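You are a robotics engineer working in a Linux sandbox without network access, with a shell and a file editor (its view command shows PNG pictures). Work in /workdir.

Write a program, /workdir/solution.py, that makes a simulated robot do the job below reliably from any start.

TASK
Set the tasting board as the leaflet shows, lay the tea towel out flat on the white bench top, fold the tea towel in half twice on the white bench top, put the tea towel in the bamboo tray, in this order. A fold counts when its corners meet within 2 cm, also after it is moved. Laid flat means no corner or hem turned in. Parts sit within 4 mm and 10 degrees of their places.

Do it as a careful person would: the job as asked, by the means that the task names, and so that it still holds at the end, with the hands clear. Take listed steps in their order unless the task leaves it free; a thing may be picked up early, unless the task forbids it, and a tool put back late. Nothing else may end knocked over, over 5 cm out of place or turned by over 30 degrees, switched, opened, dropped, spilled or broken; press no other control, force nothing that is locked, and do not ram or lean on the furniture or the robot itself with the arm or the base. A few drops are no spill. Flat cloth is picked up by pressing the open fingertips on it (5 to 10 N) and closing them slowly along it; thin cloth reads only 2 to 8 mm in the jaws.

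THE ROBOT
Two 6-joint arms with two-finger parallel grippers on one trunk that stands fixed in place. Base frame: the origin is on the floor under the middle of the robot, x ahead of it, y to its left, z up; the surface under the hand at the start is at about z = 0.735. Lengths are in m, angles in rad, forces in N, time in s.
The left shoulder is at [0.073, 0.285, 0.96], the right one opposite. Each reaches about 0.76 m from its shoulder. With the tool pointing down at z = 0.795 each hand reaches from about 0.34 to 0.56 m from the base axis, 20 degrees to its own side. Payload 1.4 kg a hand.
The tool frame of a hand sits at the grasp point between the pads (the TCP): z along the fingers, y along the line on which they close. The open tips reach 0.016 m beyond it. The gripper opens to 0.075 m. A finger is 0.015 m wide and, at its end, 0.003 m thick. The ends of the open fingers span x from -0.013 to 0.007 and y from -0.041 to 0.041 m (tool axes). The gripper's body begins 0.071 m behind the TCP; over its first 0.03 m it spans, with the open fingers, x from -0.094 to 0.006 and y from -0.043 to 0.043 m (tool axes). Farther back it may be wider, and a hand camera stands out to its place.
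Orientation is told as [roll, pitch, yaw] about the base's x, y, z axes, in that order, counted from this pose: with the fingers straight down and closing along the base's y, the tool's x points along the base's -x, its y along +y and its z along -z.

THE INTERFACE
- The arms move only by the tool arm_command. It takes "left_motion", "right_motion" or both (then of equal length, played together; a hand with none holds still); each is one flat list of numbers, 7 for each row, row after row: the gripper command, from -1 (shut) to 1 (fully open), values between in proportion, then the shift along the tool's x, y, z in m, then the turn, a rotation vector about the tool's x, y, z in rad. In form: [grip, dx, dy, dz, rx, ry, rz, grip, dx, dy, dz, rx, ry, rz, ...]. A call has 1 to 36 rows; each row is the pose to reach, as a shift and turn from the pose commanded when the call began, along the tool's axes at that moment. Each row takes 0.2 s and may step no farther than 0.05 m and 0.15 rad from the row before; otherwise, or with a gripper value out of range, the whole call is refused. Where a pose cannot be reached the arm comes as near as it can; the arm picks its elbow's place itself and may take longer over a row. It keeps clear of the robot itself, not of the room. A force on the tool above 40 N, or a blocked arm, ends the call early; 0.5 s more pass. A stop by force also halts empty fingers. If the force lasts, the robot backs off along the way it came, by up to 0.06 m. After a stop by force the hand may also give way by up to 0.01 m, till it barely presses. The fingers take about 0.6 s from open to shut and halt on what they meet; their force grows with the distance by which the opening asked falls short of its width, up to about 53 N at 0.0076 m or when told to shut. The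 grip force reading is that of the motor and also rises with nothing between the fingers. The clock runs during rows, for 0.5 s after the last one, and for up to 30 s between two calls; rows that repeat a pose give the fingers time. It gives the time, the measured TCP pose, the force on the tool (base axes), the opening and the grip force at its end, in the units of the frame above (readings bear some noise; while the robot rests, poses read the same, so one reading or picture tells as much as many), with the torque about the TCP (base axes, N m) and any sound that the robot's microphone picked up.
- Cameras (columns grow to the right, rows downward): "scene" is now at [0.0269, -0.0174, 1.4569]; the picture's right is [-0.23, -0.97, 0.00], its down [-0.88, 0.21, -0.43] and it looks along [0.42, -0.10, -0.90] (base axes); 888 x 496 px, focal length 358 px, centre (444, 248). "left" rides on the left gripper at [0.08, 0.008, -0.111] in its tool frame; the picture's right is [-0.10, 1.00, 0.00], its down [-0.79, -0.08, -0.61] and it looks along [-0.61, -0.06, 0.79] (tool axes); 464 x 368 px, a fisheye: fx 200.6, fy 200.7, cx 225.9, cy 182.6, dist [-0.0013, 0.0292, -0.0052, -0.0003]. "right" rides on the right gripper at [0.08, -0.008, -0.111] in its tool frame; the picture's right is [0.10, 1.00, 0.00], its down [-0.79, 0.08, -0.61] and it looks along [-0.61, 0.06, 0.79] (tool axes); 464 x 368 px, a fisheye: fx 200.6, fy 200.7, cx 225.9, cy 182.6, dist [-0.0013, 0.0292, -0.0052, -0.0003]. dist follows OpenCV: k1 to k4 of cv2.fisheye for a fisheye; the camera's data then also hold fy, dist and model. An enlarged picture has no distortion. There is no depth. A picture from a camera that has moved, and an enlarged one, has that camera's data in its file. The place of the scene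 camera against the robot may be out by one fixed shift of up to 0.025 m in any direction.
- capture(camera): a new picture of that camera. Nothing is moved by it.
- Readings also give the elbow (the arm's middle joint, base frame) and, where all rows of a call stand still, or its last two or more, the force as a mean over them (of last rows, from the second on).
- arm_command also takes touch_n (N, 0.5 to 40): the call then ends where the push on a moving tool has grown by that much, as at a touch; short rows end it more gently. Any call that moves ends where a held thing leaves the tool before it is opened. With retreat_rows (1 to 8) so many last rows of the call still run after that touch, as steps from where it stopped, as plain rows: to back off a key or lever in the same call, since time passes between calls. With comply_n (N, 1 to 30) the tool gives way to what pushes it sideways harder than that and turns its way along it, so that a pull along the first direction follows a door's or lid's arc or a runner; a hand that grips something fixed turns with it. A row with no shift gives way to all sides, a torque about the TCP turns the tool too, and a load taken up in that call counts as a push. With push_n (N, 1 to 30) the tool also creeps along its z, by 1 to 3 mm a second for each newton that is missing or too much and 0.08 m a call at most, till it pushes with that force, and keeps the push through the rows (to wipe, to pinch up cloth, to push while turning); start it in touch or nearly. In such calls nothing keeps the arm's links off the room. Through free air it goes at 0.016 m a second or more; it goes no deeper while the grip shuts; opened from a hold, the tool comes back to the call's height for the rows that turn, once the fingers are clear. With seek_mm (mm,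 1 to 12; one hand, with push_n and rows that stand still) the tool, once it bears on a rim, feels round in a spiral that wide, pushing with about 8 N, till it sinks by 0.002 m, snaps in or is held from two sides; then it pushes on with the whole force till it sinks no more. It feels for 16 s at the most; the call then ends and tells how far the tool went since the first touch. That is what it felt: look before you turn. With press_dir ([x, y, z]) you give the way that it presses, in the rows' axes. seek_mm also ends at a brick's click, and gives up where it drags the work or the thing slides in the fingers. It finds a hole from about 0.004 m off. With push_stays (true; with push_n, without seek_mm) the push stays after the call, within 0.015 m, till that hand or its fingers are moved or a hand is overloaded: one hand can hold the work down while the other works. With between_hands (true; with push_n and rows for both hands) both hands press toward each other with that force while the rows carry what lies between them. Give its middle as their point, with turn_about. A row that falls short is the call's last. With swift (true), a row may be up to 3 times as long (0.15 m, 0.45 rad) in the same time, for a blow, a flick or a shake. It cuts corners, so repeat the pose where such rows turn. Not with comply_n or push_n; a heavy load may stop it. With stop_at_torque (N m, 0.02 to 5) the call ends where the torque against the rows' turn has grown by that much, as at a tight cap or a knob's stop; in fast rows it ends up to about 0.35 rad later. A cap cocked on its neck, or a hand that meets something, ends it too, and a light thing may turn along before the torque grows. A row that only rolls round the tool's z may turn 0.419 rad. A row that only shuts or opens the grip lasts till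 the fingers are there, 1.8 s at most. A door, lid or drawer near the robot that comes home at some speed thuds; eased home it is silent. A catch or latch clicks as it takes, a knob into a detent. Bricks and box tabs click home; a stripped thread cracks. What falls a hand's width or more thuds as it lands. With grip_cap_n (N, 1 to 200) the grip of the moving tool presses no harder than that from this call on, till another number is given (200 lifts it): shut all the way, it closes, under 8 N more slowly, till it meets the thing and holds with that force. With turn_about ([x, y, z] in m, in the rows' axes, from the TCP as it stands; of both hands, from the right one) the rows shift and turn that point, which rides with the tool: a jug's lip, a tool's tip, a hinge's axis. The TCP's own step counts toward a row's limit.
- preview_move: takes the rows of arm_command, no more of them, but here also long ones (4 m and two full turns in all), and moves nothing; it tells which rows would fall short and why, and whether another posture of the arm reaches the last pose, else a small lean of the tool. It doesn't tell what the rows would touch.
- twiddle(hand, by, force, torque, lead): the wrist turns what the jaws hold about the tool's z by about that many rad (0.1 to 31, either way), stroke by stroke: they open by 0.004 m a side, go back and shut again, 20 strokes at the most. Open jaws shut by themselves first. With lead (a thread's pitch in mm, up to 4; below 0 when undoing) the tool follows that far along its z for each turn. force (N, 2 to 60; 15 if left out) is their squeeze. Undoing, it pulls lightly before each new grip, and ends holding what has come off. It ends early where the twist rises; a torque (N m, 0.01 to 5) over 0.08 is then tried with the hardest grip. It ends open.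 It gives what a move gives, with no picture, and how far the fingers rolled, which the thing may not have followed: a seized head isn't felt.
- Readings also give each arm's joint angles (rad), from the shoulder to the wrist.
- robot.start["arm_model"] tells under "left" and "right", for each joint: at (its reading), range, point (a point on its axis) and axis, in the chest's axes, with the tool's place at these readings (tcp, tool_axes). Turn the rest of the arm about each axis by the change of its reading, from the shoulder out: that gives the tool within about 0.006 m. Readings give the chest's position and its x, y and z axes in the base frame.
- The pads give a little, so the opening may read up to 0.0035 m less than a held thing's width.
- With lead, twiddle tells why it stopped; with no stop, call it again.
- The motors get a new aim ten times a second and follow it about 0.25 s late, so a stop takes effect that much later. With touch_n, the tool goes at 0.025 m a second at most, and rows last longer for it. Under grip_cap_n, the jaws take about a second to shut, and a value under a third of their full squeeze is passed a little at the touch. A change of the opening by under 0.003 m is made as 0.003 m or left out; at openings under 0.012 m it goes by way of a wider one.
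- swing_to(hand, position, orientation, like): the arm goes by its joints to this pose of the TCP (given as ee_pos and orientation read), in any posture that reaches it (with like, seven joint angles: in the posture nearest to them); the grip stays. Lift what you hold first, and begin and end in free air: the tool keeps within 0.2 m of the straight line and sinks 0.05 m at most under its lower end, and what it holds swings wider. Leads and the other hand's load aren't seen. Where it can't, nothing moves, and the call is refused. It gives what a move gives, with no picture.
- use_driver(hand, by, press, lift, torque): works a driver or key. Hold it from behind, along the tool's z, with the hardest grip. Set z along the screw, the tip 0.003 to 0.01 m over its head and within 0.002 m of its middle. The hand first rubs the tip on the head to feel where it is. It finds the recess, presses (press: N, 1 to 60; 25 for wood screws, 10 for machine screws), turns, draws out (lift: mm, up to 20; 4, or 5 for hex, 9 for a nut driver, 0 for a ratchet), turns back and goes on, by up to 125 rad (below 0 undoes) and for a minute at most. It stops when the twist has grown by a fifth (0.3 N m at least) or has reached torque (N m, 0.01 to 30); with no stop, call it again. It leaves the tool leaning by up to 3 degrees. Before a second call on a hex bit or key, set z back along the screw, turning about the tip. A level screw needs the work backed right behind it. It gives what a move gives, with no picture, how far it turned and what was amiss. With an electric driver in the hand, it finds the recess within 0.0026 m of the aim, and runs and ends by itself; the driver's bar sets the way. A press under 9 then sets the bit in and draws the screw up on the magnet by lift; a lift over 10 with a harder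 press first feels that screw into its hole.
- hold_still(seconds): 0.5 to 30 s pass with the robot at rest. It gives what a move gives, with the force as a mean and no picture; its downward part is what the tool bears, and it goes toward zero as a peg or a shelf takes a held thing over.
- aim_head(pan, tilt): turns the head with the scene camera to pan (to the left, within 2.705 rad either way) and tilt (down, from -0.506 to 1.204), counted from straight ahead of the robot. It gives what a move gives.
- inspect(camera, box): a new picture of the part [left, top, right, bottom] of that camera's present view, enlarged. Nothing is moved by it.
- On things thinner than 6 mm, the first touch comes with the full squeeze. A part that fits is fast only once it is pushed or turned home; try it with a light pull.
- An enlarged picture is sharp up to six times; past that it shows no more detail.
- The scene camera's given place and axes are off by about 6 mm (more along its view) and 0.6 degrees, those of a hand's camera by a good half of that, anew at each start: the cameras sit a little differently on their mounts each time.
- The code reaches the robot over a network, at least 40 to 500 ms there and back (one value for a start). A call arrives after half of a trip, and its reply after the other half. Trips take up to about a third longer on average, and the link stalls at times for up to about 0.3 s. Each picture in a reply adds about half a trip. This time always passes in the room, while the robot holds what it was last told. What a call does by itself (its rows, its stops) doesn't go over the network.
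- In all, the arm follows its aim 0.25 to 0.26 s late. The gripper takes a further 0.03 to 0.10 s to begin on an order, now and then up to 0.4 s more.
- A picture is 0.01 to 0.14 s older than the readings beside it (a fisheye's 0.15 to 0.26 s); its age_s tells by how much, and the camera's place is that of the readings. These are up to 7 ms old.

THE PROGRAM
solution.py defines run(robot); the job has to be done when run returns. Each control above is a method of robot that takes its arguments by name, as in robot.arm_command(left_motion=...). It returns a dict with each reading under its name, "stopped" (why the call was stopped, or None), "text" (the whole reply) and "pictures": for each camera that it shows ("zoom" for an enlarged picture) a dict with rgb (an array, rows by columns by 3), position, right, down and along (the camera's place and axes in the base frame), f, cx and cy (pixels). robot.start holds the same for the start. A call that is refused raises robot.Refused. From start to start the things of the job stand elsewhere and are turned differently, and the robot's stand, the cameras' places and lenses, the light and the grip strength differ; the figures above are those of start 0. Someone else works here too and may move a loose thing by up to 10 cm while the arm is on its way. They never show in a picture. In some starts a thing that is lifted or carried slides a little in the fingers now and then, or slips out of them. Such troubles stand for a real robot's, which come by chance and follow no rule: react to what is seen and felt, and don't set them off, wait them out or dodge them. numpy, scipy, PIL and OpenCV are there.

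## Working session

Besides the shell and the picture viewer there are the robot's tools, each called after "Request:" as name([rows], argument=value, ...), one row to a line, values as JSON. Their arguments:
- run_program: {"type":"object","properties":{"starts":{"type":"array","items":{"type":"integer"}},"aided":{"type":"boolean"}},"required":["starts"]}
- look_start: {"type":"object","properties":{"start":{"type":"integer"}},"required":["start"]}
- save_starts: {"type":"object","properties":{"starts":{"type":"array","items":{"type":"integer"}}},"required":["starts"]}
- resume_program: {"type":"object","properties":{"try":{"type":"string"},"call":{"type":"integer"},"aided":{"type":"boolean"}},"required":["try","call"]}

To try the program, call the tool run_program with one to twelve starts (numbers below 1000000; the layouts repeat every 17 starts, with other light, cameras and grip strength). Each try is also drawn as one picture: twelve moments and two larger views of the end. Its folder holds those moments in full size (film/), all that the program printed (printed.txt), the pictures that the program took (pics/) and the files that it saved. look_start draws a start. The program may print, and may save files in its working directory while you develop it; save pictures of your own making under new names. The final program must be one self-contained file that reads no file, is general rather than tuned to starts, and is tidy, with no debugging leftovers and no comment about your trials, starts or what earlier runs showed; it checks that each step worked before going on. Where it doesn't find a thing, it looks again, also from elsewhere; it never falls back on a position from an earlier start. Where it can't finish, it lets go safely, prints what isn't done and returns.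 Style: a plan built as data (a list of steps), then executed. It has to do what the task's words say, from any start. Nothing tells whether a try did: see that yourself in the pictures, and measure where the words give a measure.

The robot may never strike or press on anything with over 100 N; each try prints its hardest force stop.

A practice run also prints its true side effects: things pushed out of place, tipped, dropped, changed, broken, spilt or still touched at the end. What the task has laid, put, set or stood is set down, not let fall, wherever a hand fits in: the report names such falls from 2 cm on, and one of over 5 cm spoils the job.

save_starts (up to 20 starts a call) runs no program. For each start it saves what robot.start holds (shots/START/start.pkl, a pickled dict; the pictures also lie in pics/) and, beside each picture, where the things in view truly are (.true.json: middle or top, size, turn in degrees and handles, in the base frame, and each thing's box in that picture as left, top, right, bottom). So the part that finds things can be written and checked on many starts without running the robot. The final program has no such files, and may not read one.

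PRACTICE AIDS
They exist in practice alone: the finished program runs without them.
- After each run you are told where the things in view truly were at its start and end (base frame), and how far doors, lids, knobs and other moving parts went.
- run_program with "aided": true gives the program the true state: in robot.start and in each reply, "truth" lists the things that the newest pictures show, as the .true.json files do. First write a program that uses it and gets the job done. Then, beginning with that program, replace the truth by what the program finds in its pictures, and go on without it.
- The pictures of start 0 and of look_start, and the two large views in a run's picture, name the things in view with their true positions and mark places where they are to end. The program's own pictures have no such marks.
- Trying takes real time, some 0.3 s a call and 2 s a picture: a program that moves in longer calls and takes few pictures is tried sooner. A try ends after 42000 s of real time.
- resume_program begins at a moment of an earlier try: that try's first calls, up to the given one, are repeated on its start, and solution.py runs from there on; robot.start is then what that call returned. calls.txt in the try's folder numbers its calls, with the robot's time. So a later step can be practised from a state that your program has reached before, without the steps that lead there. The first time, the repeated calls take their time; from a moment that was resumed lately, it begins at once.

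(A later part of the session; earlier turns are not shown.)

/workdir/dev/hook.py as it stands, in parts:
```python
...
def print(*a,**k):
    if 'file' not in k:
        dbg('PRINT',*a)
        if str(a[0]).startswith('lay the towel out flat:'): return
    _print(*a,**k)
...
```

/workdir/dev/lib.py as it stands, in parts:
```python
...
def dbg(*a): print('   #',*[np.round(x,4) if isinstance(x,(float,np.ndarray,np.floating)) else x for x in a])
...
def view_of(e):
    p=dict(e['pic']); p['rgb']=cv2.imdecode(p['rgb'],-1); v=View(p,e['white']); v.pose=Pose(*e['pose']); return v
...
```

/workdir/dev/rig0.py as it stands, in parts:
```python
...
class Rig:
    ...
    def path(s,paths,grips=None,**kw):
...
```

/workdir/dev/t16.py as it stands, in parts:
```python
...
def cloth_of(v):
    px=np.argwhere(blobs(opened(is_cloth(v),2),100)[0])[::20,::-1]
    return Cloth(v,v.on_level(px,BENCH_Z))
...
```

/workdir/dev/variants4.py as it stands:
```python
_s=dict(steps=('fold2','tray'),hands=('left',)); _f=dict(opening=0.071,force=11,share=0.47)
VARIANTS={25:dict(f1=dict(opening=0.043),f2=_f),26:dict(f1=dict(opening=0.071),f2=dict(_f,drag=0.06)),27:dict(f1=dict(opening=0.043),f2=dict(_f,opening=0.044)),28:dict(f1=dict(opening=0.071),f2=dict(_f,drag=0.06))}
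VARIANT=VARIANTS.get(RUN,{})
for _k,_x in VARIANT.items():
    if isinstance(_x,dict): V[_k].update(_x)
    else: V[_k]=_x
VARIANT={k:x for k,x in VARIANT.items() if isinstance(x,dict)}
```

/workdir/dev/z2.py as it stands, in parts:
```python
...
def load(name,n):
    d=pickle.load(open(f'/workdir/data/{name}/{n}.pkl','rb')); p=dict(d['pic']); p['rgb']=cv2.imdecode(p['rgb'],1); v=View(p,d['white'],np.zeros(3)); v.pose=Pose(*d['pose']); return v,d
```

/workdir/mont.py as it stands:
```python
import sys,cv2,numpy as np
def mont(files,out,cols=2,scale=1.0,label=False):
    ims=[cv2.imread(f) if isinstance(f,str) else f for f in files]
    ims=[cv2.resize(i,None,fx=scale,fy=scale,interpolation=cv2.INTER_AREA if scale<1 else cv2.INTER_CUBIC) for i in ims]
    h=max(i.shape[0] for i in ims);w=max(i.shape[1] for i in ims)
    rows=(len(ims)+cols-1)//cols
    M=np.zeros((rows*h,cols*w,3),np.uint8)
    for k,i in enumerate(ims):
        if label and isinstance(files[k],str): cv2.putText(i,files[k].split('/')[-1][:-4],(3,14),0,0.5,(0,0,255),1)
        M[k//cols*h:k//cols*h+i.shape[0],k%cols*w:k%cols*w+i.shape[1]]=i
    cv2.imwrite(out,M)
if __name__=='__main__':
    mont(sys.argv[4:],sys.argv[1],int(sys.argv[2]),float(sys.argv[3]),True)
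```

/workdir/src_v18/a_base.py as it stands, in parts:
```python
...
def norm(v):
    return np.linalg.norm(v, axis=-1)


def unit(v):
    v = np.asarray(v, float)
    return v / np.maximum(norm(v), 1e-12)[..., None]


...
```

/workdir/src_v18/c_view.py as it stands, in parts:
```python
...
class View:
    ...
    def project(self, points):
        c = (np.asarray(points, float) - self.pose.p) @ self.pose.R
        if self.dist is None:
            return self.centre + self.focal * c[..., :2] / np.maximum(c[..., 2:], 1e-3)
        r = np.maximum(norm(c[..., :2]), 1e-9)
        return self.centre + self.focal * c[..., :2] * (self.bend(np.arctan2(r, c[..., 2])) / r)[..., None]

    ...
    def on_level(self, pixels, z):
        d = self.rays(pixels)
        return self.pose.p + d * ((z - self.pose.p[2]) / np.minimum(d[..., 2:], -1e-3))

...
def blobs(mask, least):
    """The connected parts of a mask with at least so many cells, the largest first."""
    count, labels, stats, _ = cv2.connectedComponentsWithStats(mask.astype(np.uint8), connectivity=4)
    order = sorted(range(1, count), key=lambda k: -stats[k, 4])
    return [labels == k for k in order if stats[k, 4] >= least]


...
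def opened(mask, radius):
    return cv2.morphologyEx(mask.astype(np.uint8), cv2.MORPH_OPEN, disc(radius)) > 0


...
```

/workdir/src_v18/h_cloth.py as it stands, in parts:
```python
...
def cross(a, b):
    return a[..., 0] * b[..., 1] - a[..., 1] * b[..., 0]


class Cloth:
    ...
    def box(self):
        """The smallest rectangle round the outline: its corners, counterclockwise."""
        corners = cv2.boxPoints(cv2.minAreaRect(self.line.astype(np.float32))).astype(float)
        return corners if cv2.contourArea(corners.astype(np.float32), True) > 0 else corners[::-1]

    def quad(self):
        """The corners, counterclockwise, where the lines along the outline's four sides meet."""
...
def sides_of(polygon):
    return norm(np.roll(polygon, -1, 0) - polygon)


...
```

View /workdir/pics/a.png

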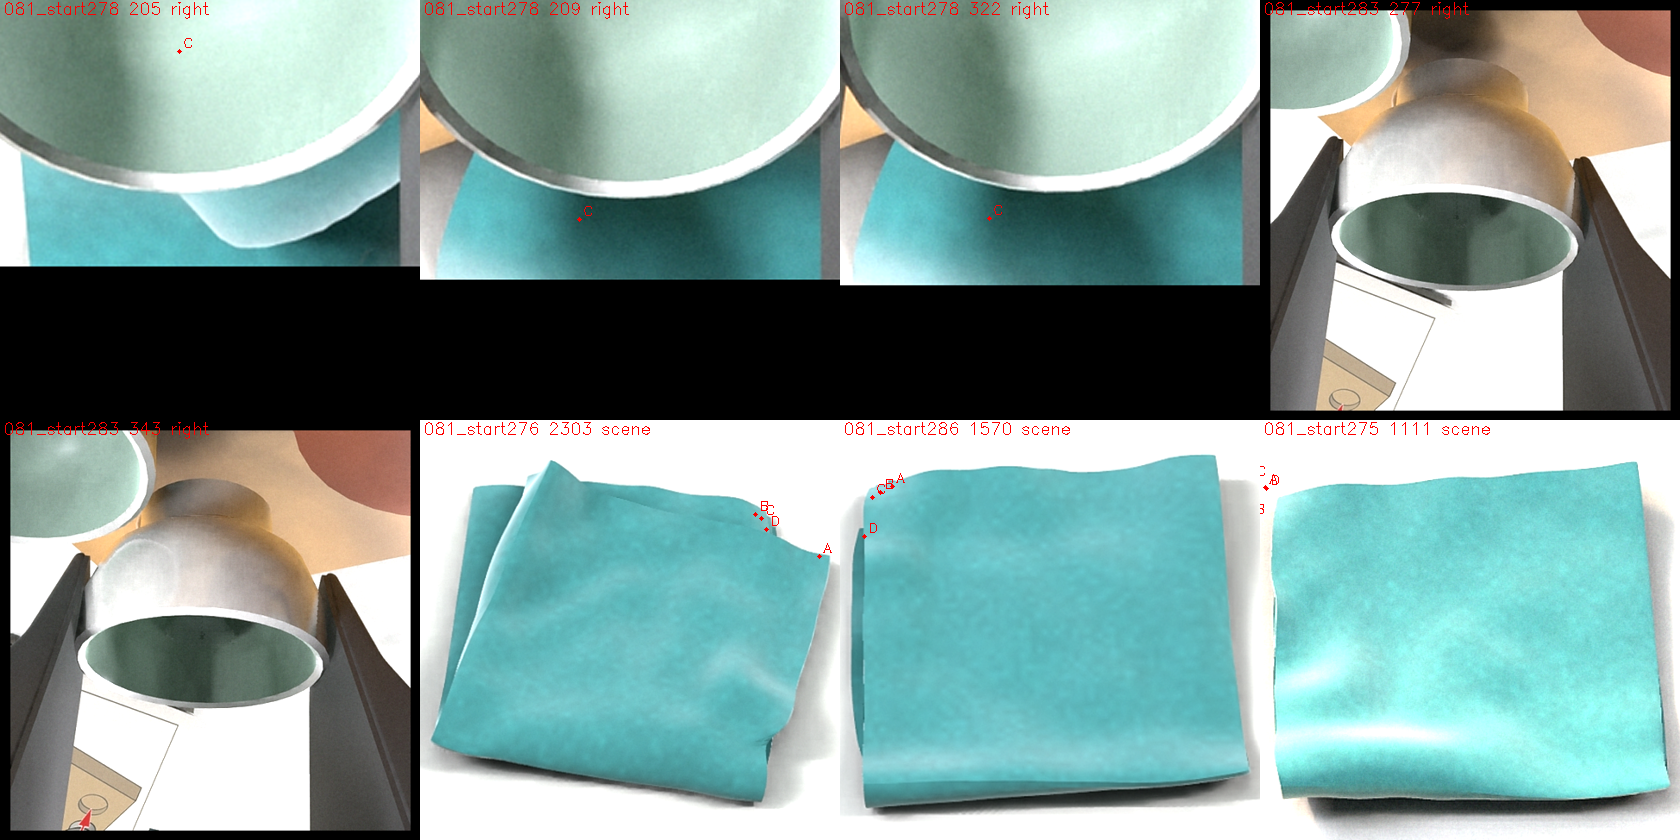

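```bash
cd /workdir; cat src/f_world.py; diff src_v17/c_view.py src/c_view.py; diff src_v17/d_things.py src/d_things.py; diff src_v17/e_find.py src/e_find.py
```

```text
# ---------------------------------------------------------------- what is where

BRISK = {"pace": 0.044, "turn": 0.135}
OPEN_HAND = hand_balls(0.05)
HEAD_PANS, HEAD_TILT = (0.0, -0.35, 0.35), 1.05
PATIENCE = 10000.0  # seconds after which the towel is not laid out anew


def parked(hand):
    return Pose(np.array([0.06, 0.56 * SIDES[hand], 0.97]), tool_axes(1.5 * SIDES[hand]))


def part_blocks(part):
    pose, kind = upright(part.pose.p, part.pose.yaw), part.kind
    base = pose.p[2]
    if kind is LID:
        return [Block(pose, np.zeros(2), kind.radius, base + 0.013), Block(pose, np.zeros(2), 0.007, base + kind.height)]
    blocks = [Block(pose, np.zeros(2), kind.radius, base + kind.height)]
    if kind is POT:
        blocks.append(Block(pose, np.array([0.048, 0.0]), 0.005, base + 0.045))
    return blocks


class Job:
    """The robot and what is known of the bench."""

    def __init__(self, robot):
        self.rig = Rig(robot)
        self.scene = self.board_view = None  # the last pictures of the whole bench and of the board
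        self.bench = self.board = self.leaflet = self.tray = None
        self.placed = {}  # by seat name: the part's pose in the board's axes
        self.loose, self.cloth_blocks = [], []
        self.held = {}  # by hand: the part in it, posed in the tool's axes
        self.tuned = set()  # the hands whose cameras have been set against their fingers
        self.offsets = {}  # by hand: its offset as set by the board or the tray, and at each good pinch since then
        self.twists = {}  # by hand: its twist as set by the board or the tray, and by each sight of the flat towel since
        self.failed = []  # ways of taking hold that came to nothing
        self.misses = dict.fromkeys(SIDES, 0)  # by hand: how many pinches in a row it has missed
        self.outer = {}  # by hand that holds the towel's edge: the side of the outer finger along the tool's y
        self.place = None  # where the towel is laid out; x points away from the robot
        self.folds = []  # for each fold, the way from the loose edges to its crease
        self.creases = []  # the ways to edges that are likely creases, each with the towel's area up to which that holds
        self.lays = 0  # how often the towel has been lifted to open it
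        self.setbacks = 0  # how many of these lays in a row came to nothing
        self.mended = {}  # by the number of a flaw in the towel: how large it was at each try to mend it
        self.curled_end = 1.0  # 1 if the flat towel's far right corner stood higher than the far left one, else -1
        self.turned_over = False  # whether it lies as it was turned over, with its far hem turned in
        self.pans = itertools.cycle(HEAD_PANS)
        self.chance = np.random.default_rng(0)

    def has_time(self):
        return self.rig.state["clock"] < PATIENCE

    def turn_head(self):
        """Aims the scene camera at the bench, another way each time, if it rides on the head."""
        with contextlib.suppress(Trouble, AttributeError):
            self.rig.call("aim_head", pan=next(self.pans), tilt=HEAD_TILT)

    def blocks(self, without=None, tray_open=False):
        blocks = [*ROBOT_BLOCKS, Block(self.board, BOARD_HALF, 0.0, BOARD_Z)]
        if self.leaflet:
            blocks.append(self.leaflet)
        if self.tray and tray_open:
            wall = upright([TRAY_HALF[0] - 0.004, 0, 0])
            blocks += [Block(self.tray @ upright([0, 0, 0], side * np.pi / 2) @ wall, np.array([0.004, TRAY_HALF[1]]), 0.0,
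                             TRAY_RIM_Z) for side in range(4)]
        elif self.tray:
            blocks.append(Block(self.tray, TRAY_HALF, 0.0, TRAY_RIM_Z))
        return blocks + [block for part in self.on_board() + self.loose if part is not without
                         for block in part_blocks(part)]

    def on_board(self):
        return [Part(seat.kind, self.board @ self.placed[seat.name]) for seat in SEATS if seat.name in self.placed]

    def in_open(self, point, margin):
        """Whether a point is on the bench, and neither on nor behind the leaflet."""
        behind = self.leaflet and beyond_edge(self.leaflet.pose @ upright([0.3, 0, 0]),
                                              self.leaflet.half + [0.31, 0.1], point) < 0
        return beyond_edge(self.bench, BENCH_HALF, point) < -margin and not behind

    def over(self, hand, pose, z, least=0.05):
        """A pose at a height over another, drawn in till it is in reach and clear of the leaflet."""
        pose = drawn_in(self.rig, hand, pose.at_height(z), least)
        for _ in range(24 if self.leaflet else 0):
            if Room([self.leaflet]).gap(pose, OPEN_HAND) > 0.02:
                break
            pose = pose.shifted(-0.005 * at(heading(facing_out(hand, pose.p)), 0))
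        return pose

    def round_to(self, hand, a, b):
        """The way of an empty hand between two poses well over the bench."""
        return [self.over(hand, pose, pose.p[2], 0.0) for pose in way_round(self.rig, hand, a, b)]

    def rising(self, hand):
        """The way that lifts an empty hand well over the things on the bench."""
        pose = self.rig.pose(hand)
        return [self.over(hand, pose, z) for z in (0.83, 0.9) if z > pose.p[2] + 0.015] or [pose]

    def park(self, wanted=SIDES):
        """Takes the arms out of the scene camera's view."""
        rig = self.rig
        hands = [hand for hand in wanted if norm(rig.pose(hand).p - parked(hand).p) > 0.05]
        for hand in [hand for hand in hands if hand not in self.held and rig.opening[hand] < 0.001]:
            rig.grip([hand], 0.036)
        for hand in [hand for hand in hands if not rig.elbow_up(hand)]:
            rig.swing(hand, parked(hand))
            hands.remove(hand)
        ways = {hand: self.rising(hand) for hand in hands}
        if ways:
            rig.move({hand: way + self.round_to(hand, way[-1], parked(hand)) for hand, way in ways.items()}, **BRISK)
        for hand in [hand for hand in wanted if hand in rig.unsure]:
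            rig.swing(hand, parked(hand))

    def way_to(self, hand, pose):
        """The way of an empty hand to well over a pose."""
        up = self.rising(hand)
        return up + self.round_to(hand, up[-1], self.over(hand, pose, max(pose.p[2], 0.9), 0.3))

    def parted(self, poses):
        """Poses of the hands, moved aside toward their shoulders as far as it takes for them to rise and turn freely."""
        balls, room = hand_balls(0.04), Room(self.blocks())
        for _ in range(15 if len(poses) > 1 else 0):
            if self.rig.gap(poses, balls) > 0.05:
                break
            steps = {hand: pose.shifted(0.01 * at(unit((shoulder(hand) - pose.p)[:2] + [0.25, 0]), 0))
                     for hand, pose in poses.items()}
            poses = {hand: step if room.gap(step, balls) > 0.015 and self.rig.slack(hand, step) > 0.02 else poses[hand]
                     for hand, step in steps.items()}
        return poses

    def come_to(self, goals, opening):
        """Brings empty hands down to poses from above."""
        rig, aside = self.rig, self.parted(goals)
        rig.move({hand: self.way_to(hand, pose) for hand, pose in aside.items()}, opening, **BRISK)
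        rig.move({hand: [self.over(hand, pose, max(pose.p[2], 0.84), 0.02), pose] + [goals[hand]] * (aside is not goals)
                  for hand, pose in aside.items()})

    def survey(self):
        """Looks the bench over with the arms out of the way; gives the picture."""
        rig = self.rig
        self.park()
        view = self.scene = rig.look("scene")
        if norm(view.pose.p[:2] - WORK_MIDDLE) > 1.5 * (view.pose.p[2] - BENCH_Z):
            raise Unseen("the scene camera sees the bench too nearly edge-on to work by")
        if self.tray is None:
            tray, score = find_tray(view, WORK_MIDDLE, 0.75, [])
            self.tray = levelled(tray, BENCH_Z) if score > 0.75 else None
        board, close = board_in_scene(rig, view, self.tray)
        if self.board is None:
            rig.shift_camera("scene", [view, close], UP * (BOARD_Z - board.p[2]))
            board = board.at_height(BOARD_Z)
            self.bench = find_bench(view, robot_mask(rig, view))
            self.placed = {seat.name: seat.place for seat in seats_filled(close, board)}
        else:
            board = Pose(close.on_level(close.project(board.p), BOARD_Z), board.R)
        self.board, self.board_view = levelled(board, BOARD_Z), close
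        self.leaflet = find_leaflet(view, self.bench, self.board) or self.leaflet
        others = [block for block in (Block(self.board, BOARD_HALF, 0.0, BOARD_Z), self.leaflet) if block]
        tray, score = find_tray(view, WORK_MIDDLE, 0.75, others)
        if score > 0.55:
            self.tray = levelled(tray, BENCH_Z)
        self.cloth_blocks = self.heap_blocks(view)
        self.loose = self.loose_parts("scene", view) if len(self.placed) < len(SEATS) else []
        dbg("survey", self.board.p, np.degrees(self.board.yaw), list(self.placed), *[(p.kind.name, p.pose.p.round(3).tolist()) for p in self.loose])
        return view

    def heap_blocks(self, view):
        """Posts that stand for the crumpled towel."""
        chart = Chart(WORK_MIDDLE, 0.6, 0.005, BENCH_Z + 0.01)
        cloth = (chart.draw(view, is_cloth(view)) > 0.5) & (beyond_edge(self.bench, BENCH_HALF, chart.points) < -0.02)
        depth = ndimage.distance_transform_edt(opened(cloth, 1))[::4, ::4] * chart.cell
        return [Block(upright(point), np.zeros(2), 0.011, BENCH_Z + min(0.02 + inset, 0.055))
                for point, inset in zip(chart.points[::4, ::4][depth > 0], depth[depth > 0])]

    def loose_parts(self, camera, view):
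        parts = []
        for kind in (POT, LID, CUP):
            for spot in spots_of(kind, view, WORK_MIDDLE, 0.75):
                taken = any(norm(spot - part.pose.p[:2]) < 0.033 for part in self.on_board() + parts)
                if taken or not self.in_open(spot, 0.005):
                    continue
                base = BOARD_Z - 0.002 if beyond_edge(self.board, BOARD_HALF, spot) < 0 else BENCH_Z
                middle = view.on_level(view.project(at(spot, BENCH_Z + 0.7 * kind.height)), base + 0.7 * kind.height)
                close = self.rig.zoom(camera, view, middle + 0.065 * np.concatenate([np.eye(3), -np.eye(3)]))
                fit = fit_part(kind.edges, close, upright(at(middle, base)), [0.005, 0.005, 0.0005], 0.01)
                if fit.share > 0.5:
                    pose = spout_turn(close, fit.pose, np.arange(-3.1, 3.2, 0.1)) if kind is POT else fit.pose
                    parts.append(Part(kind, levelled(pose, base)))
                else:
                    dbg("not a", kind.name, spot, fit.share)
        return parts

    def hand_view(self, hand):
        """A picture by a hand's camera, whose place is set against the fingertips at the first chance."""
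        rig = self.rig
        view = rig.look(hand)
        if hand not in self.tuned and hand not in self.held and rig.width(hand) > 0.03:
            tool = rig.pose(hand)
            fit = fit_pose([view], lambda eye, reach: finger_edges(rig.width(hand)), tool,
                           [0.004, 0.004, 0.004, 0, 0, 0], [0.006, 0.004, 0.002, 0.001])
            dbg("fingers", hand, tool.inverse()(fit.pose.p), fit.share)
            if fit.share > 0.7:
                rig.shift_camera(hand, [view], tool.p - fit.pose.p)
                self.tuned.add(hand)
        return view

    def finger_mask(self, hand, view):
        tool = self.rig.pose(hand)
        return view.covered([tool(cloud) for cloud in finger_clouds(self.rig.width(hand))], 2).astype(np.float32)

    def sight_board(self, hand, view, parts=()):
        """Sets a hand right by the board as its camera sees it; True if the board is not where it was."""
        hidden = np.maximum(not_board(view), view.covered([part.pose(part.kind.body) for part in parts], 3))
        seen = sight_slab(view, self.board, BOARD_HALF, board_edges, hidden)
        moved = norm(seen.p - self.board.p) > 0.035 or abs(wrap(seen.yaw - self.board.yaw)) > 0.17
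        if moved:
            self.board = levelled(seen, BOARD_Z)
        self.rig.register(hand, [view], seen, self.board)
        self.offsets[hand], self.twists[hand] = [self.rig.offset[hand]], [self.rig.twist[hand]]
        return moved

    def sight_tray(self, hand, view):
        """Sets a hand right by the tray as its camera sees it."""
        rim = self.tray.at_height(TRAY_RIM_Z)
        seen = sight_slab(view, rim, TRAY_HALF, tray_edges, not_board(view))
        if norm(seen.p - rim.p) > 0.04:
            raise Trouble("the tray isn't where it was")
        self.rig.register(hand, [view], seen, rim)
        self.offsets[hand], self.twists[hand] = [self.rig.offset[hand]], [self.rig.twist[hand]]

    def stray(self, hand):
        """How far a hand's offset is from its usual one."""
        return self.rig.offset[hand] - np.median(self.offsets[hand], 0)


def sight_slab(view, guess, half, edges, hidden):
    """The pose of the board or the tray in a picture by a hand's camera."""
    def fitted(start, reaches):
        return fit_pose([view], edges, start, [0.012, 0.012, 0.008, 0.04, 0.04, 0.08],
                        [*reaches, 0.006, 0.003, 0.002, 0.001], [hidden])

    fit = fitted(guess, [])
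    if fit.share < 0.75:
        chart = Chart(guess.p, 0.27, 0.004, guess.p[2])
        rough, _ = find_slab(chart, wood_evidence(view, chart), half, guess.yaw + np.arange(-0.6, 0.61, 0.06))
        fit = max(fit, *(fitted(start, reaches) for start in (guess, rough) for reaches in ([0.012], [0.02, 0.012])),
                  key=lambda f: f.share)
    dbg("slab seen", (fit.pose.p - guess.p) * 1e3, np.degrees(rotvec(fit.pose.R @ guess.R.T)), fit.share)
    if fit.share < 0.5:
        raise Trouble("the hand's camera doesn't show the board or the tray clearly")
    return fit.pose


def tune(job, hand):
    """Has a hand look at the tray or the board, unless it has been set right by one of them."""
    if hand in job.offsets:
        return
    slab = min((slab for slab in (job.tray, job.board) if slab), key=lambda s: norm((s.p - shoulder(hand))[:2]))
    yaw = facing_out(hand, slab.p)
    pose = Pose(at(slab.p[:2] - 0.06 * heading(yaw), 0.87), tool_axes(yaw, 0.1))
    job.come_to({hand: drawn_in(job.rig, hand, pose, 0.4)}, 0.05)
    view = job.hand_view(hand)
    if slab is job.tray:
        job.sight_tray(hand, view)
    else:
        job.sight_board(hand, view, job.on_board())
```

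```bash
cd /workdir/dev; ls -t | head -30; grep -l "top_layer\|tips_apart\|turns(" *.py; ls -la /workdir/*.pkl /workdir/dev/*.pkl /tmp/*.pkl 2>/dev/null | tail
```

```text
variants.py
q1.py
e5.py
x2.py
e4.py
z10.py
e3.py
m16.py
m15.py
m14.py
m13.py
m12.py
pulls.pkl
m11.py
m10.py
m9.py
tb.py
x7.py
zv.py
z9.py
z8.py
z7.py
e2.py
z6.py
e1.py
z5.py
z4.py
z3.py
z2.py
z1.py
e3.py
e4.py
q1.py
w4.py
y5.py
-rw-r--r-- 1 agent agent       540 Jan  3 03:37 /workdir/dev/keep_037_start208.pkl
-rw-r--r-- 1 agent agent       540 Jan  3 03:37 /workdir/dev/keep_037_start217.pkl
-rw-r--r-- 1 agent agent       540 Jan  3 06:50 /workdir/dev/keep_037_start220.pkl
-rw-r--r-- 1 agent agent     32122 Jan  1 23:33 /workdir/dev/pin.pkl
-rw-r--r-- 1 agent agent     41639 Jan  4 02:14 /workdir/dev/pulls.pkl
-rw-r--r-- 1 agent agent     64099 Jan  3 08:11 /workdir/dev/roll.pkl
-rw-r--r-- 1 agent agent     15162 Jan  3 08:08 /workdir/dev/t60.pkl
-rw-r--r-- 1 agent agent 102915225 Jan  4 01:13 /workdir/dev/tips.pkl
-rw-r--r-- 1 agent agent         5 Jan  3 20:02 /workdir/dev/u1_062.pkl
-rw-r--r-- 1 agent agent  15243458 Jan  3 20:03 /workdir/dev/u1_064.pkl
```

```bash
cd /workdir/dev; grep -l tips.pkl *.py; cat z2.py z3.py z4.py | head -120
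```

```text
y5.py
y6.py
import sys,pickle,glob
exec(''.join(open(f).read()+'\n' for f in sorted(glob.glob('/workdir/src/*.py'))))
def dbg(*a): pass
np.set_printoptions(precision=2,suppress=True,linewidth=200)
def load(name,n):
    d=pickle.load(open(f'/workdir/data/{name}/{n}.pkl','rb')); p=dict(d['pic']); p['rgb']=cv2.imdecode(p['rgb'],1); v=View(p,d['white'],np.zeros(3)); v.pose=Pose(*d['pose']); return v,d
exec(open('z2.py').read())
ims=[]
for name,n in(('072_start264',707),('072_start269',305),('072_start264',711),('072_start269',309)):
    try: v,d=load(name,n-1 if n in(707,305) else n)
    except Exception as e: print(e); continue
    L=[l for l in open(f'/workdir/runs/{name}/dbg.txt') if ' survey ' in l and int(l.split()[0])<n][-1]
    m=re.search(r'survey \[(.*?)\] (\S+)',L); board=upright(np.array(m[1].split(),float),np.radians(float(m[2])))
    parts=[Part(s.kind,board@s.place) for s in SEATS]
    hidden=np.maximum(not_board(v),v.covered([p.pose(p.kind.body) for p in parts],3))
    seen=sight_slab(v,board,BOARD_HALF,board_edges,hidden)
    S=4; im=cv2.resize(d['pic']['rgb'] is None or cv2.imdecode(d['pic']['rgb'],1),None,fx=S,fy=S,interpolation=cv2.INTER_CUBIC)[...,::-1].copy()
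    for e in board_edges(seen.inverse()(v.pose.p),0.001):
        for u in v.project(seen(e.points)): cv2.circle(im,tuple(((u+0.5)*S).astype(int).tolist()),1,(255,0,0),-1)
        for u in find_edge(v,seen,e,0.001,hidden)[2]: cv2.circle(im,tuple(((u+0.5)*S).astype(int).tolist()),3,(0,0,255),1)
    for s in SEATS:
        if s.kind is CUP:
            for u in v.project((seen@s.place)(cup_edges(0,0)[0].points)): cv2.circle(im,tuple(((u+0.5)*S).astype(int).tolist()),1,(0,0,0),-1)
    ims.append(im[60:860,620:1820])
cv2.imwrite('/workdir/pics/a.png',cv2.resize(np.vstack([np.hstack(ims[:2]),np.hstack(ims[2:])]),None,fx=0.7,fy=0.7,interpolation=cv2.INTER_AREA))
exec(open('z2.py').read())
import os
from multiprocessing import Pool
def mk(m_foot,m_top):
    def be(eye,reach):
        edges=board_edges(eye,reach)
        for i in range(4):
            foot=edges[i].points[0,2]<-1e-4
            m=m_foot if foot else m_top
            edges[i]=edges[i]._replace(measure=m,fall=0.03 if m=='warm' else 0.05)
        return edges
    return be
VAR=[mk('warm','warm'),mk('-blue','warm'),mk('-blue','-blue'),mk('mix','warm'),mk('mix','mix')]
def one(name):
    L=open(f'/workdir/runs/{name}/dbg.txt').read().splitlines(); board=None; out=[]; last=-99
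    for l in L:
        if 'STEP lay' in l: break
        if ' survey ' in l:
            m=re.search(r'survey \[(.*?)\] (\S+) (\[.*?\])',l); board=upright(np.array(m[1].split(),float),np.radians(float(m[2]))); placed=eval(m[3]); cnt=0
        if ' seat True' in l and 'cup 1' in placed and cnt<2:
            cnt+=1; n=int(l.split()[0])-1
            try: v,d=load(name,n)
            except Exception: continue
            if not d['truth']: continue
            v.blue=v.rgb[...,2]; v.mix=v.warm-0.3*v.blue
            T=d['truth']; B=[t for t in T if t['name']=='tasting board']
            if not B: continue
            parts=[Part(s.kind,board@s.place) for s in SEATS[:len(placed)+1]]
            hidden=np.maximum(not_board(v),v.covered([p.pose(p.kind.body) for p in parts],3)); row=[]
            for be in VAR:
                f=fit_pose([v],be,board,[0.012,0.012,0.008,0.04,0.04,0.08],[0.006,0.003,0.002,0.001],[hidden]); s=SEATS[len(placed)-1]
                c=fit_pose([v],cup_edges,f.pose@s.place,[0.005,0.005,0.005,0,0,0],[0.006,0.003,0.0015])
                row.append([*(f.pose.inverse()(c.pose.p)-s.place.p)*1e3,f.share])
            out.append((name,n,np.array(row)))
    return out
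names=[os.path.basename(p) for p in sorted(glob.glob('/workdir/data/0[3-7]*')) if os.path.exists(f'/workdir/runs/{os.path.basename(p)}/dbg.txt')]
with Pool(2) as p: R=sum(p.map(one,names),[])
A=np.array([r[2] for r in R]); print(len(R),len({r[0] for r in R}))
for k in range(len(VAR)):
    e=A[:,k]; print(k,'mean',e.mean(0),'sd',e.std(0),'xy pct',np.percentile(norm(e[:,:2]),[50,90,100]),'z',np.percentile(e[:,2],[0,10,90,100]))
for r in R:
    if norm(r[2][:,:2]).max()>2.6 or np.abs(r[2][:,2]).max()>3: print(r[0],r[1],*[x[:3] for x in r[2][[0,1,2,4]].round(1)])
```

```bash
cd /workdir/dev; cat y5.py y6.py
```

```text
from lib import *
from t16 import cloth_of
D=[o for f in ('folded.pkl','folded72.pkl') for o in pickle.load(open(f,'rb')) if o['folds']==2]
out=[]
for o in D:
    C=o['C']; o['d']=norm(C[:,None]-C).max()*1e3; o['d2']=norm((C[:,None]-C)[...,:2]).max()*1e3
    if o['d']>70: continue
    v=view_of(o['e']); c=cloth_of(v); q=c.quad(); k=np.argmin(norm(q-C[:,:2].mean(0))); q=np.roll(q,-k,0)
    ch=Chart(q[0]+0.03*unit(q[2]-q[0]),0.06,0.0005,0.738)
    out.append(dict(name=o['name'][:3]+'/'+o['name'][-3:],n=o['n'],step=o['step'],d=o['d'],d2=o['d2'],C=C,q=q,line=c.line,top=c.top_layer().astype(np.float32),box=sides_of(c.box()),top_z=o['top'],
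      rgb=np.stack([ch.draw(v,v.rgb[...,k].astype(np.float32)) for k in range(3)],-1).astype(np.float16),teal=ch.draw(v,v.teal).astype(np.float16),light=ch.draw(v,v.light).astype(np.float16),mid=q[0]+0.03*unit(q[2]-q[0]),
      T=np.array([v.on_level(p,0.738)[:2] for p in v.project(C)])))
pickle.dump(out,open('tips.pkl','wb')); print(len(out))
from lib import *
D=pickle.load(open('tips.pkl','rb'))
def tips(o,k=3,lim=2.45):
    line=o['line']; back,ahead=(unit(np.roll(line,j,0)-line) for j in(k,-k))
    ang=np.arctan2(cross(ahead,back),np.sum(ahead*back,1))%(2*np.pi)
    ok=(ang==ndimage.minimum_filter1d(ang,5,mode='wrap'))&(ang<lim)&(norm(line-o['q'][0])<0.06)
    t=o['top'][np.argmin(norm(o['top']-o['q'][0]))]; t=t+0.004*unit(o['q'][0]-o['q'][2])
    return np.concatenate([line[ok],[t]])
if __name__=='__main__':
  for o in D:
    T=tips(o); o['e']=norm(T[:,None]-T).max()*1e3; o['old']=norm(o['top']-o['q'][0]).min()*1e3
  sel=[o for o in D if o['step'][:3] in('put','che') and not (o['name']=='072/270' and o['n'] in range(730,830))]
  for i,o in enumerate(sorted(sel,key=lambda o:o['d'])): print(o['name'],'%4d'%o['n'],o['step'][:3],'d %2d d2 %2d est %2d old %2d box %d'%(round(o['d']),round(o['d2']),round(o['e']),o['old'],o['box'].max()*1e3),end=' | ' if i%2==0 else '\n')
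```

```bash
cd /workdir/dev; cat > q2.py <<'E'
from lib import *
from t16 import cloth_of
import os,re
from multiprocessing import Pool
J=[]
for d in sorted(glob.glob('/workdir/data/0[678]*')):
    name=os.path.basename(d)
    if name[:3] not in('062','064','072','081') or not os.path.exists(f'/workdir/runs/{name}/dbg.txt'): continue
    step=None;cnt=0
    for l in open(f'/workdir/runs/{name}/dbg.txt'):
        if ' STEP ' in l: step=l.split('STEP ')[1].strip(); cnt=0
        if 'FOLDED 2' in l:
            cnt+=1
            if step.startswith('check the towel') or cnt==1 and (step.startswith('check that') or step.startswith('put the towel') and name[:3]!='081'): J.append((name,int(l.split()[0]),'T' if step.startswith('check the towel') else 'B'))
def one(j):
    try:
        e=pickle.load(open(f'/workdir/data/{j[0]}/{j[1]}.pkl','rb')); v=view_of(e); c=cloth_of(v)
        C=np.array([x for x in e['truth'] if x['name']=='tea towel'][0]['own_corners']); q=c.quad(); k=np.argmin(norm(q-C[:,:2].mean(0)))
        return dict(j=j,d=norm(C[:,None]-C).max()*1e3,q=np.roll(q,-k,0),line=c.line,shade=c.shade,mask=c.mask,P=c.chart.points[...,:2].astype(np.float32),box=sides_of(c.box()),mid=c.middle,T=np.array([v.on_level(p,0.738)[:2] for p in v.project(C)]),C=C)
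    except Exception as x: return None
with Pool(2) as p: R=[r for r in p.map(one,J) if r]
pickle.dump(R,open('tips2.pkl','wb')); print(len(J),len(R))
E
time python3 q2.py
cat > q3.py <<'E'
from lib import *
D=[o for o in pickle.load(open('tips2.pkl','rb')) if o['d']<80]
def top(o,mode):
    sh,m=o['shade'],o['mask']
    if mode==0: s=ndimage.gaussian_gradient_magnitude(sh,0.8); th=max(3*np.median(s[m]),0.025)
    if mode>=1:
        g=ndimage.gaussian_gradient_magnitude(sh,0.8); s=g-ndimage.grey_opening(g,(7,5,9)[mode-1]); th=max(2.5*np.median(g[m]),0.02)
    return o['P'][blobs(opened(m&(s<th),4),1)[0]]
def est(o,mode,k=3,lim=2.5):
    line=o['line']; back,ahead=(unit(np.roll(line,j,0)-line) for j in(k,-k))
    ang=np.arctan2(cross(ahead,back),np.sum(ahead*back,1))%(2*np.pi)
    ok=(ang==ndimage.minimum_filter1d(ang,5,mode='wrap'))&(ang<lim)&(norm(line-o['q'][0])<0.06)
    T=list(line[ok])
    if mode is not None: t=top(o,mode); T.append(t[np.argmin(norm(t-o['q'][0]))]+0.004*unit(o['q'][0]-o['mid']))
    T=np.array(T or [[0,0]]); return norm(T[:,None]-T).max()*1e3
if __name__=='__main__':
  for i,o in enumerate(sorted(D,key=lambda o:(o['j'][2],o['d']))):
    print(o['j'][0][1:3]+'/'+o['j'][0][-3:],'%4d'%o['j'][1],o['j'][2],'d%2d'%round(o['d']),*['%2d'%round(est(o,m)) for m in(None,0,1,2)],'%2d'%round(est(o,1,3,2.7)),'b%d'%(o['box'].max()*1e3-146),'m%2d'%(norm(o['line']-o['q'][0]).min()*1e3),end=' | ' if i%3<2 else '\n')
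E
python3 q3.py
```

```text
89 89
81/278 2067 B d10  0  1  2  2  2 b5 m 3 | 64/244 2822 B d12  0  8  7  5  7 b8 m 5 | 72/262 1283 B d13  0  0  0  0  3 b9 m 6
72/266 1807 B d13  0  2  3  3 14 b5 m 6 | 81/277 1817 B d13 12 14 14 14 14 b5 m10 | 64/249 2280 B d14  0  9  8  8  8 b9 m 3
72/264 2034 B d14 13 13 13 13 13 b14 m 9 | 72/270 2609 B d14  0  2  2  2  2 b9 m 4 | 72/264 1289 B d14 11 11 11 11 11 b9 m11
72/264 2953 B d15 24 27 27 27 27 b8 m 5 | 81/284 1839 B d16  0  2  2  2  2 b10 m 3 | 81/277  865 B d16  0  2  2  2  2 b7 m 2
81/275 1111 B d16  0  4  4  4  4 b4 m 5 | 72/267 2188 B d17  0  4  4  4  7 b18 m 5 | 64/243 2383 B d18 10 12 12 12 12 b10 m 4
64/241 2062 B d18  0 19 18 18 18 b14 m 6 | 72/262  786 B d19  0  2  2  3  6 b14 m 9 | 81/276 1118 B d20  0 14 19 19 19 b14 m19
64/241  786 B d20 20 20 20 20 20 b9 m 8 | 64/248 1049 B d21 12 18 17 16 17 b8 m 3 | 64/249 3512 B d22 22 22 22 22 22 b14 m18
81/285  834 B d22  0  9  1  1  1 b14 m 4 | 64/241 3170 B d23  0 25 24 24 24 b17 m 5 | 72/271 1506 B d24  0  2  3  3  3 b9 m 4
81/277 1360 B d25  0 19 24 24 24 b15 m18 | 81/286 1570 B d26  0  0  0  0  2 b8 m11 | 72/270 1191 B d26 14 14 14 14 14 b10 m 9
72/265  972 B d27  0  3  5  5 25 b11 m13 | 64/244 1868 B d27  7 28  7  7  7 b7 m 1 | 81/282  725 B d27  0 22 24 24 27 b15 m11
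72/270  708 B d28 28 28 28 28 28 b14 m20 | 64/249 1567 B d29  7 19 19 19 19 b8 m 6 | 72/269  943 B d29 23 23 24 25 24 b20 m14
64/240  817 B d29  0  3  3  3  3 b12 m 1 | 81/282 1406 B d30 19 19 19 19 19 b13 m10 | 64/244  632 B d30  0  0  0  0 10 b14 m 7
72/267 1207 B d31  0  3  3  3 27 b10 m13 | 64/249 2804 B d32  0 32 31 31 31 b25 m 3 | 64/248 1835 B d32 28 28 28 28 28 b13 m12
64/243 1317 B d33 17 17 17 17 17 b18 m 9 | 81/274 1077 B d33  0 23 21 22 26 b14 m18 | 64/245 2889 B d34  0  2  2  2  2 b11 m 4
81/284 1244 B d34  0  3  3  3 33 b13 m20 | 81/276 2303 B d39  0  1  2  2  2 b23 m24 | 64/244 1293 B d39 29 29 29 29 29 b20 m 9
81/274 1749 B d39 61 61 61 61 61 b23 m23 | 81/286  918 B d40 36 36 36 36 36 b19 m24 | 81/283 1462 B d43 38 38 38 38 38 b21 m24
81/281 1829 B d44 37 37 37 37 37 b17 m25 | 72/272 3015 B d45 30 33 34 34 34 b18 m22 | 64/247  674 B d47 45 45 45 45 45 b24 m27
81/283  827 B d51 35 35 35 35 35 b23 m25 | 81/281 1046 B d51 27 28 27 30 27 b20 m11 | 64/240  842 T d 8  0  0  0  0  9 b12 m 1
64/245 2914 T d 9  0  0  0  0  7 b12 m 5 | 72/262 1308 T d 9  0  6  6  6  6 b8 m 7 | 81/278 2114 T d10  0  3  3  3  3 b8 m 7
81/275 1180 T d10 10 11 11 11 11 b12 m 8 | 64/244 2847 T d11  0 10  9  9  9 b10 m 3 | 64/249 2305 T d11  0 11 10 10 10 b9 m 4
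81/277 1864 T d11 52 52 52 52 52 b9 m 8 | 81/275 1158 T d11  9 13 13 10 13 b13 m10 | 72/270 2634 T d13 18 18 18 18 18 b10 m 7
81/277  912 T d13  0  0  0  0  7 b14 m 7 | 72/264 2059 T d14  0  9  9  9  9 b13 m 3 | 81/284 1888 T d14  0  4  4  4  4 b12 m 8
72/267 2213 T d15  0  2  2  2  2 b24 m 2 | 72/266 1832 T d17 22 22 22 22 22 b15 m 6 | 72/264 1314 T d17  0  9  9  9  9 b9 m 7
81/286 1617 T d18  6 13 11 11 11 b12 m 9 | 72/270 1241 T d18 17 17 17 17 17 b10 m11 | 64/244  657 T d20  0  4  4  4  4 b15 m 4
64/248 1075 T d20  8 21 20 18 20 b9 m 4 | 72/271 1531 T d20 17 20 21 21 21 b8 m 7 | 64/248 1092 T d21  0 20 18 18 18 b9 m 0
72/264 2978 T d22 20 20 20 20 20 b14 m15 | 64/249 3537 T d24 41 41 41 41 41 b14 m15 | 64/241 2087 T d24 15 26 26 26 26 b21 m 5
72/267 1232 T d24 25 25 25 25 25 b10 m13 | 64/241  811 T d24  0 21 21 21 21 b13 m 5 | 64/244 1893 T d25  0  9  9  9  9 b9 m 1
81/284 1291 T d29 31 31 31 31 31 b14 m20 | 64/243 2409 T d33 31 31 31 31 31 b16 m11 | 64/248 1861 T d36 28 28 28 28 28 b20 m15
64/249 1592 T d36  0 31 31 30 32 b12 m 5 | 72/262  811 T d38 19 32 32 32 32 b20 m11 | 64/248 1880 T d38 29 31 31 31 31 b21 m15
64/244 1318 T d41 41 41 41 41 41 b23 m 5 | 64/243 1368 T d57  0  1  2  2 19 b17 m 2 | 
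real	0m2.217s
user	0m3.086s
sys	0m0.376s
```

```bash
cd /workdir/dev; grep -n "def regrasp" -A22 x5.py | cut -c1-220; for r in 065 066 067 068 069 070; do ls -d ../runs/${r}_*; cut -c1-260 ../runs/${r}_*/printed.txt | tail -12; done; grep -c "didn't get round" ../runs/064_*/printed.txt ../runs/072_*/printed.txt | grep -v ":0"; grep -c "STEP put the towel" ../runs/064_*/dbg.txt ../runs/072_*/dbg.txt | cut -d: -f2 | paste -sd+ | bc; cat z7.py
```

```text
../runs/065_start238
../runs/065_start241
../runs/065_start243
../runs/065_start244
../runs/065_start247
../runs/065_start249
real 328 clock 203.6 calls 154
real 270 clock 203.2 calls 160
real 316 clock 231.3 calls 174
real 333 clock 226.5 calls 171
real 330 clock 213.6 calls 171
real 288 clock 211.7 calls 168
../runs/066_start250
../runs/066_start251
../runs/066_start252
../runs/066_start253
../runs/066_start254
../runs/066_start255
../runs/066_start256
../runs/066_start257
../runs/066_start258
../runs/066_start259
../runs/066_start260
../runs/066_start261
fold the towel in half: the towel doesn't lie flat
fold_on FAILED 0.43 [29 55] n189 t853
spread  0.97 [2 4 2 1] n473 t2111
fold the towel in half: the right hand's way is out of reach
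fold the towel in half: the towel doesn't lie flat
fold_on FAILED 0.5 [ 5 19] n541 t2362
time up in lay the towel out flat 8
real 4137 clock 1212.9 calls 882
time up in lay the towel out flat 15
real 4094 clock 1218.7 calls 808
time up in lay the towel out flat 15
real 4081 clock 1216.0 calls 901
../runs/067_start250
fold the towel in half again: the towel had to be moved within reach
fold the towel in half again: the towel had to be moved within reach
fold the towel in half again: the towel had to be moved within reach
fold_ag FAILED 0.5 [4 5] n42 t50
real 49 clock 553.9 calls 42
../runs/068_start250
fold_ag  0.26 [ 7  9 11] n85 t307
check_t  0.26 [ 8  9 10] n169 t542
real 541 clock 767.7 calls 169
../runs/069_start250
fold_ag  0.26 [6 6 8] n78 t173
real 173 clock 629.4 calls 78
../runs/070_start250
fold_ag  0.26 [ 9 12 13] n71 t181
real 181 clock 622.1 calls 71
../runs/064_start243/printed.txt:1
../runs/072_start270/printed.txt:5
import pickle,glob,sys,numpy as np
n=np.linalg.norm
for p in sorted(sum((glob.glob(f'/workdir/runs/{r}_*/marks.pkl') for r in sys.argv[1:]),[])):
    M=pickle.load(open(p,'rb'))
    for i,m in enumerate(M):
        if m['tag']=='shut' and M[i-1]['tag']=='round':
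            d=lambda m:round(n(m['C'][:,None]-m['C'],axis=2).max()*1e3); j=i-1
            while M[j]['tag']=='round': j-=1
            z=[round((M[k]['tools']['left'][0][2]-M[j]['tools']['left'][0][2])*1e3,1) for k in range(j+1,i)]
            print(p.split('/')[-2],m['n'],'w%.1f'%(m['w']['left']*1e3),'push',round(n((M[i-1]['C']-M[j]['C']).mean(0))*1e3),'before',d(M[j]),'shut',d(m),[(x['tag'],d(x)) for x in M[i+1:i+4] if M[i+1]['tag']=='laid'])bash: bc: command not found
```

```bash
cd /workdir/dev; python3 z7.py 064 068 072 081; grep -n "crease" x5.py | cut -c1-200 | head -20; grep -n "def scoop" -A32 ../src_v15/k_folds.py | cut -c1-200 | head -50
```

```text
064_start240 833 w5.5 push 13 before 29 shut 29 [('laid', 8), ('opened', 8), ('out', 8)]
064_start241 802 w3.8 push 19 before 20 shut 24 [('laid', 25), ('opened', 24), ('out', 24)]
064_start241 2078 w2.9 push 9 before 18 shut 22 [('laid', 23), ('opened', 23), ('out', 24)]
064_start241 3186 w8.6 push 9 before 23 shut 25 [('laid', 27), ('opened', 27), ('out', 27)]
064_start243 1333 w0.0 push 10 before 33 shut 32 []
064_start243 1358 w2.5 push 14 before 32 shut 53 [('laid', 58), ('opened', 57), ('out', 57)]
064_start243 2399 w1.8 push 22 before 18 shut 26 [('laid', 33), ('opened', 33), ('out', 33)]
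064_start244 648 w3.7 push 6 before 30 shut 27 [('laid', 19), ('opened', 20), ('out', 20)]
064_start244 1309 w8.3 push 6 before 39 shut 40 [('laid', 41), ('opened', 42), ('out', 42)]
064_start244 1884 w4.0 push 27 before 27 shut 28 [('laid', 25), ('opened', 25), ('out', 25)]
064_start244 2838 w3.4 push 12 before 12 shut 12 [('laid', 11), ('opened', 11), ('out', 11)]
064_start245 2905 w3.8 push 18 before 34 shut 32 [('laid', 9), ('opened', 9), ('out', 9)]
064_start248 1065 w5.0 push 19 before 21 shut 21 [('laid', 20), ('opened', 20), ('out', 20)]
064_start248 1851 w4.0 push 13 before 32 shut 33 [('laid', 36), ('opened', 36), ('out', 36)]
064_start249 1583 w3.7 push 23 before 29 shut 38 [('laid', 41), ('opened', 37), ('out', 36)]
064_start249 2296 w3.3 push 9 before 14 shut 13 [('laid', 11), ('opened', 10), ('out', 11)]
064_start249 3528 w3.2 push 19 before 22 shut 22 [('laid', 24), ('opened', 23), ('out', 24)]
068_start250 160 w4.9 push 25 before 13 shut 13 [('laid', 10), ('opened', 10), ('out', 10)]
072_start262 802 w1.8 push 13 before 19 shut 22 [('laid', 38), ('opened', 38), ('out', 38)]
072_start262 1299 w4.6 push 22 before 13 shut 13 [('laid', 10), ('opened', 9), ('out', 9)]
072_start264 1305 w2.7 push 14 before 14 shut 17 [('laid', 17), ('opened', 17), ('out', 17)]
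072_start264 2050 w4.8 push 18 before 14 shut 14 [('laid', 13), ('opened', 14), ('out', 14)]
072_start264 2969 w3.6 push 20 before 15 shut 17 [('laid', 23), ('opened', 23), ('out', 22)]
072_start265 988 w8.1 push 7 before 27 shut 27 [('laid', 23), ('opened', 24), ('out', 24)]
072_start266 1823 w8.4 push 17 before 13 shut 10 [('laid', 15), ('opened', 16), ('out', 17)]
072_start267 1223 w3.7 push 28 before 31 shut 31 [('laid', 24), ('opened', 24), ('out', 24)]
072_start267 2204 w2.1 push 23 before 17 shut 18 [('laid', 15), ('opened', 15), ('out', 15)]
072_start269 959 w2.7 push 21 before 29 shut 39 [('laid', 42), ('opened', 41), ('out', 41)]
072_start270 724 w0.0 push 1 before 28 shut 28 []
072_start270 749 w0.0 push 0 before 28 shut 28 []
072_start270 774 w0.0 push 14 before 28 shut 28 []
072_start270 799 w0.0 push 0 before 29 shut 29 []
072_start270 1207 w0.0 push 23 before 26 shut 26 []
072_start270 1232 w2.2 push 24 before 26 shut 26 [('laid', 17), ('opened', 18), ('out', 18)]
072_start270 2625 w4.2 push 27 before 14 shut 13 [('laid', 13), ('opened', 12), ('out', 13)]
072_start271 1522 w3.1 push 18 before 24 shut 24 [('laid', 20), ('opened', 21), ('out', 20)]
072_start272 3031 w8.6 push 20 before 45 shut 45 [('laid', 44), ('opened', 44), ('out', 45)]
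081_start275 1149 w4.6 push 19 before 17 shut 16 [('laid', 11), ('opened', 10), ('out', 11)]
081_start276 1156 w0.0 push 28 before 19 shut 19 []
081_start276 1181 w0.0 push 25 before 19 shut 19 []
081_start276 1206 w0.0 push 18 before 19 shut 18 []
081_start276 1231 w0.0 push 15 before 18 shut 19 []
081_start277 903 w3.2 push 13 before 14 shut 13 [('laid', 13), ('opened', 13), ('out', 13)]
081_start277 1855 w4.2 push 14 before 12 shut 13 [('laid', 11), ('opened', 11), ('out', 11)]
081_start278 2105 w3.6 push 19 before 10 shut 10 [('laid', 10), ('opened', 10), ('out', 10)]
081_start284 1282 w3.1 push 15 before 33 shut 32 [('laid', 30), ('opened', 29), ('out', 29)]
081_start284 1879 w5.2 push 23 before 16 shut 14 [('laid', 14), ('opened', 14), ('out', 14)]
081_start286 1608 w2.9 push 33 before 25 shut 24 [('laid', 18), ('opened', 18), ('out', 18)]
30:def crease_fold(job,cloth,pinches,ends,layers,goal,turn,u,P):
56:    pinches=crease_pinches(job,ends,P['opening'])
60:    crease_fold(job,cloth,pinches,ends,1,goal,0.0,u,P); lift_off(job,pinches)
75:    crease_fold(job,cloth,pinches,ends,2,goal,0.0,u,P); job.pinches=pinches
196:def scoop(job, cloth, pinches, out):
197-    """Slides the lower finger of a tilted hand in under the folded towel's crease, and shuts the other one on it."""
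198-    rig, opening = job.rig, 0.03
199-    (hand, each), = pinches.items()
200-    start = Stage(at(each.nip.spot + 0.045 * out[:2], BENCH_Z + 0.001), 0.0, TILT * np.cross(UP, out))
201-    shut = held_poses(job, Room(job.blocks(tray_open=True)), pinches, start)[hand][1]
202-    wide = shut.shifted(upper_side(shut) * opening / 2)
203-    job.come_to({hand: wide.shifted(0.04 * UP)}, opening)
204-    for height in (0.02, 0.008):
205-        sight_cloth(job, hand, cloth, each.nip.spot, [0.007, 0.007, 0.003])
206-        rig.settle(hand, wide.shifted(height * UP))
207-    rig.settle(hand, wide.shifted(-0.004 * UP), sink=True, press=4.0)
208-    dbg("TRUE", "down", (rig.pose(hand).p - wide.p) * 1e3, rig.state[hand + "_contact_force"])
209-    rig.offset[hand] = rig.offset[hand] + (wide.p[2] - rig.pose(hand).p[2]) * UP
210-    for forward in (0.0, 0.02, 0.045):
211-        push_on(rig, {hand: [wide.shifted(0.003 * UP - forward * out)]}, pace=0.006)
212-        dbg("TRUE", "round", (rig.pose(hand).p - wide.p) * 1e3, rig.state[hand + "_contact_force"])
213-    dbg("view", job.hand_view(hand) and 0)
214-    shut_on_crease(job, hand, opening)
215-
216-
217-def shut_on_crease(job, hand, opening):
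218-    """Rocks a tilted hand till its upper finger pins all layers, and shuts the lower one toward it along the bench."""
219-    rig, now = job.rig, job.rig.pose(hand)
220-    lower = -upper_side(now)
221-    out, tilt, rise = unit(lower[:2]), math.asin(-lower[2]), 2.5 * LAYER
222-    pin = at((tips_of(now) + opening / 2 * lower)[:2] - opening * out, BENCH_Z + 3.3 * LAYER)
223-
224-    def pinning(width):
225-        dip = math.asin(rise / (width + 0.003))
226-        return tips_at(pin + at(width / 2 * out, -rise / 2), rot(at((dip - tilt) * across(out), 0)) @ now.R)
227-
228-    push_on(rig, {hand: [pinning(opening).shifted(0.001 * UP)]}, turn=0.06, then_press=7.0)
```

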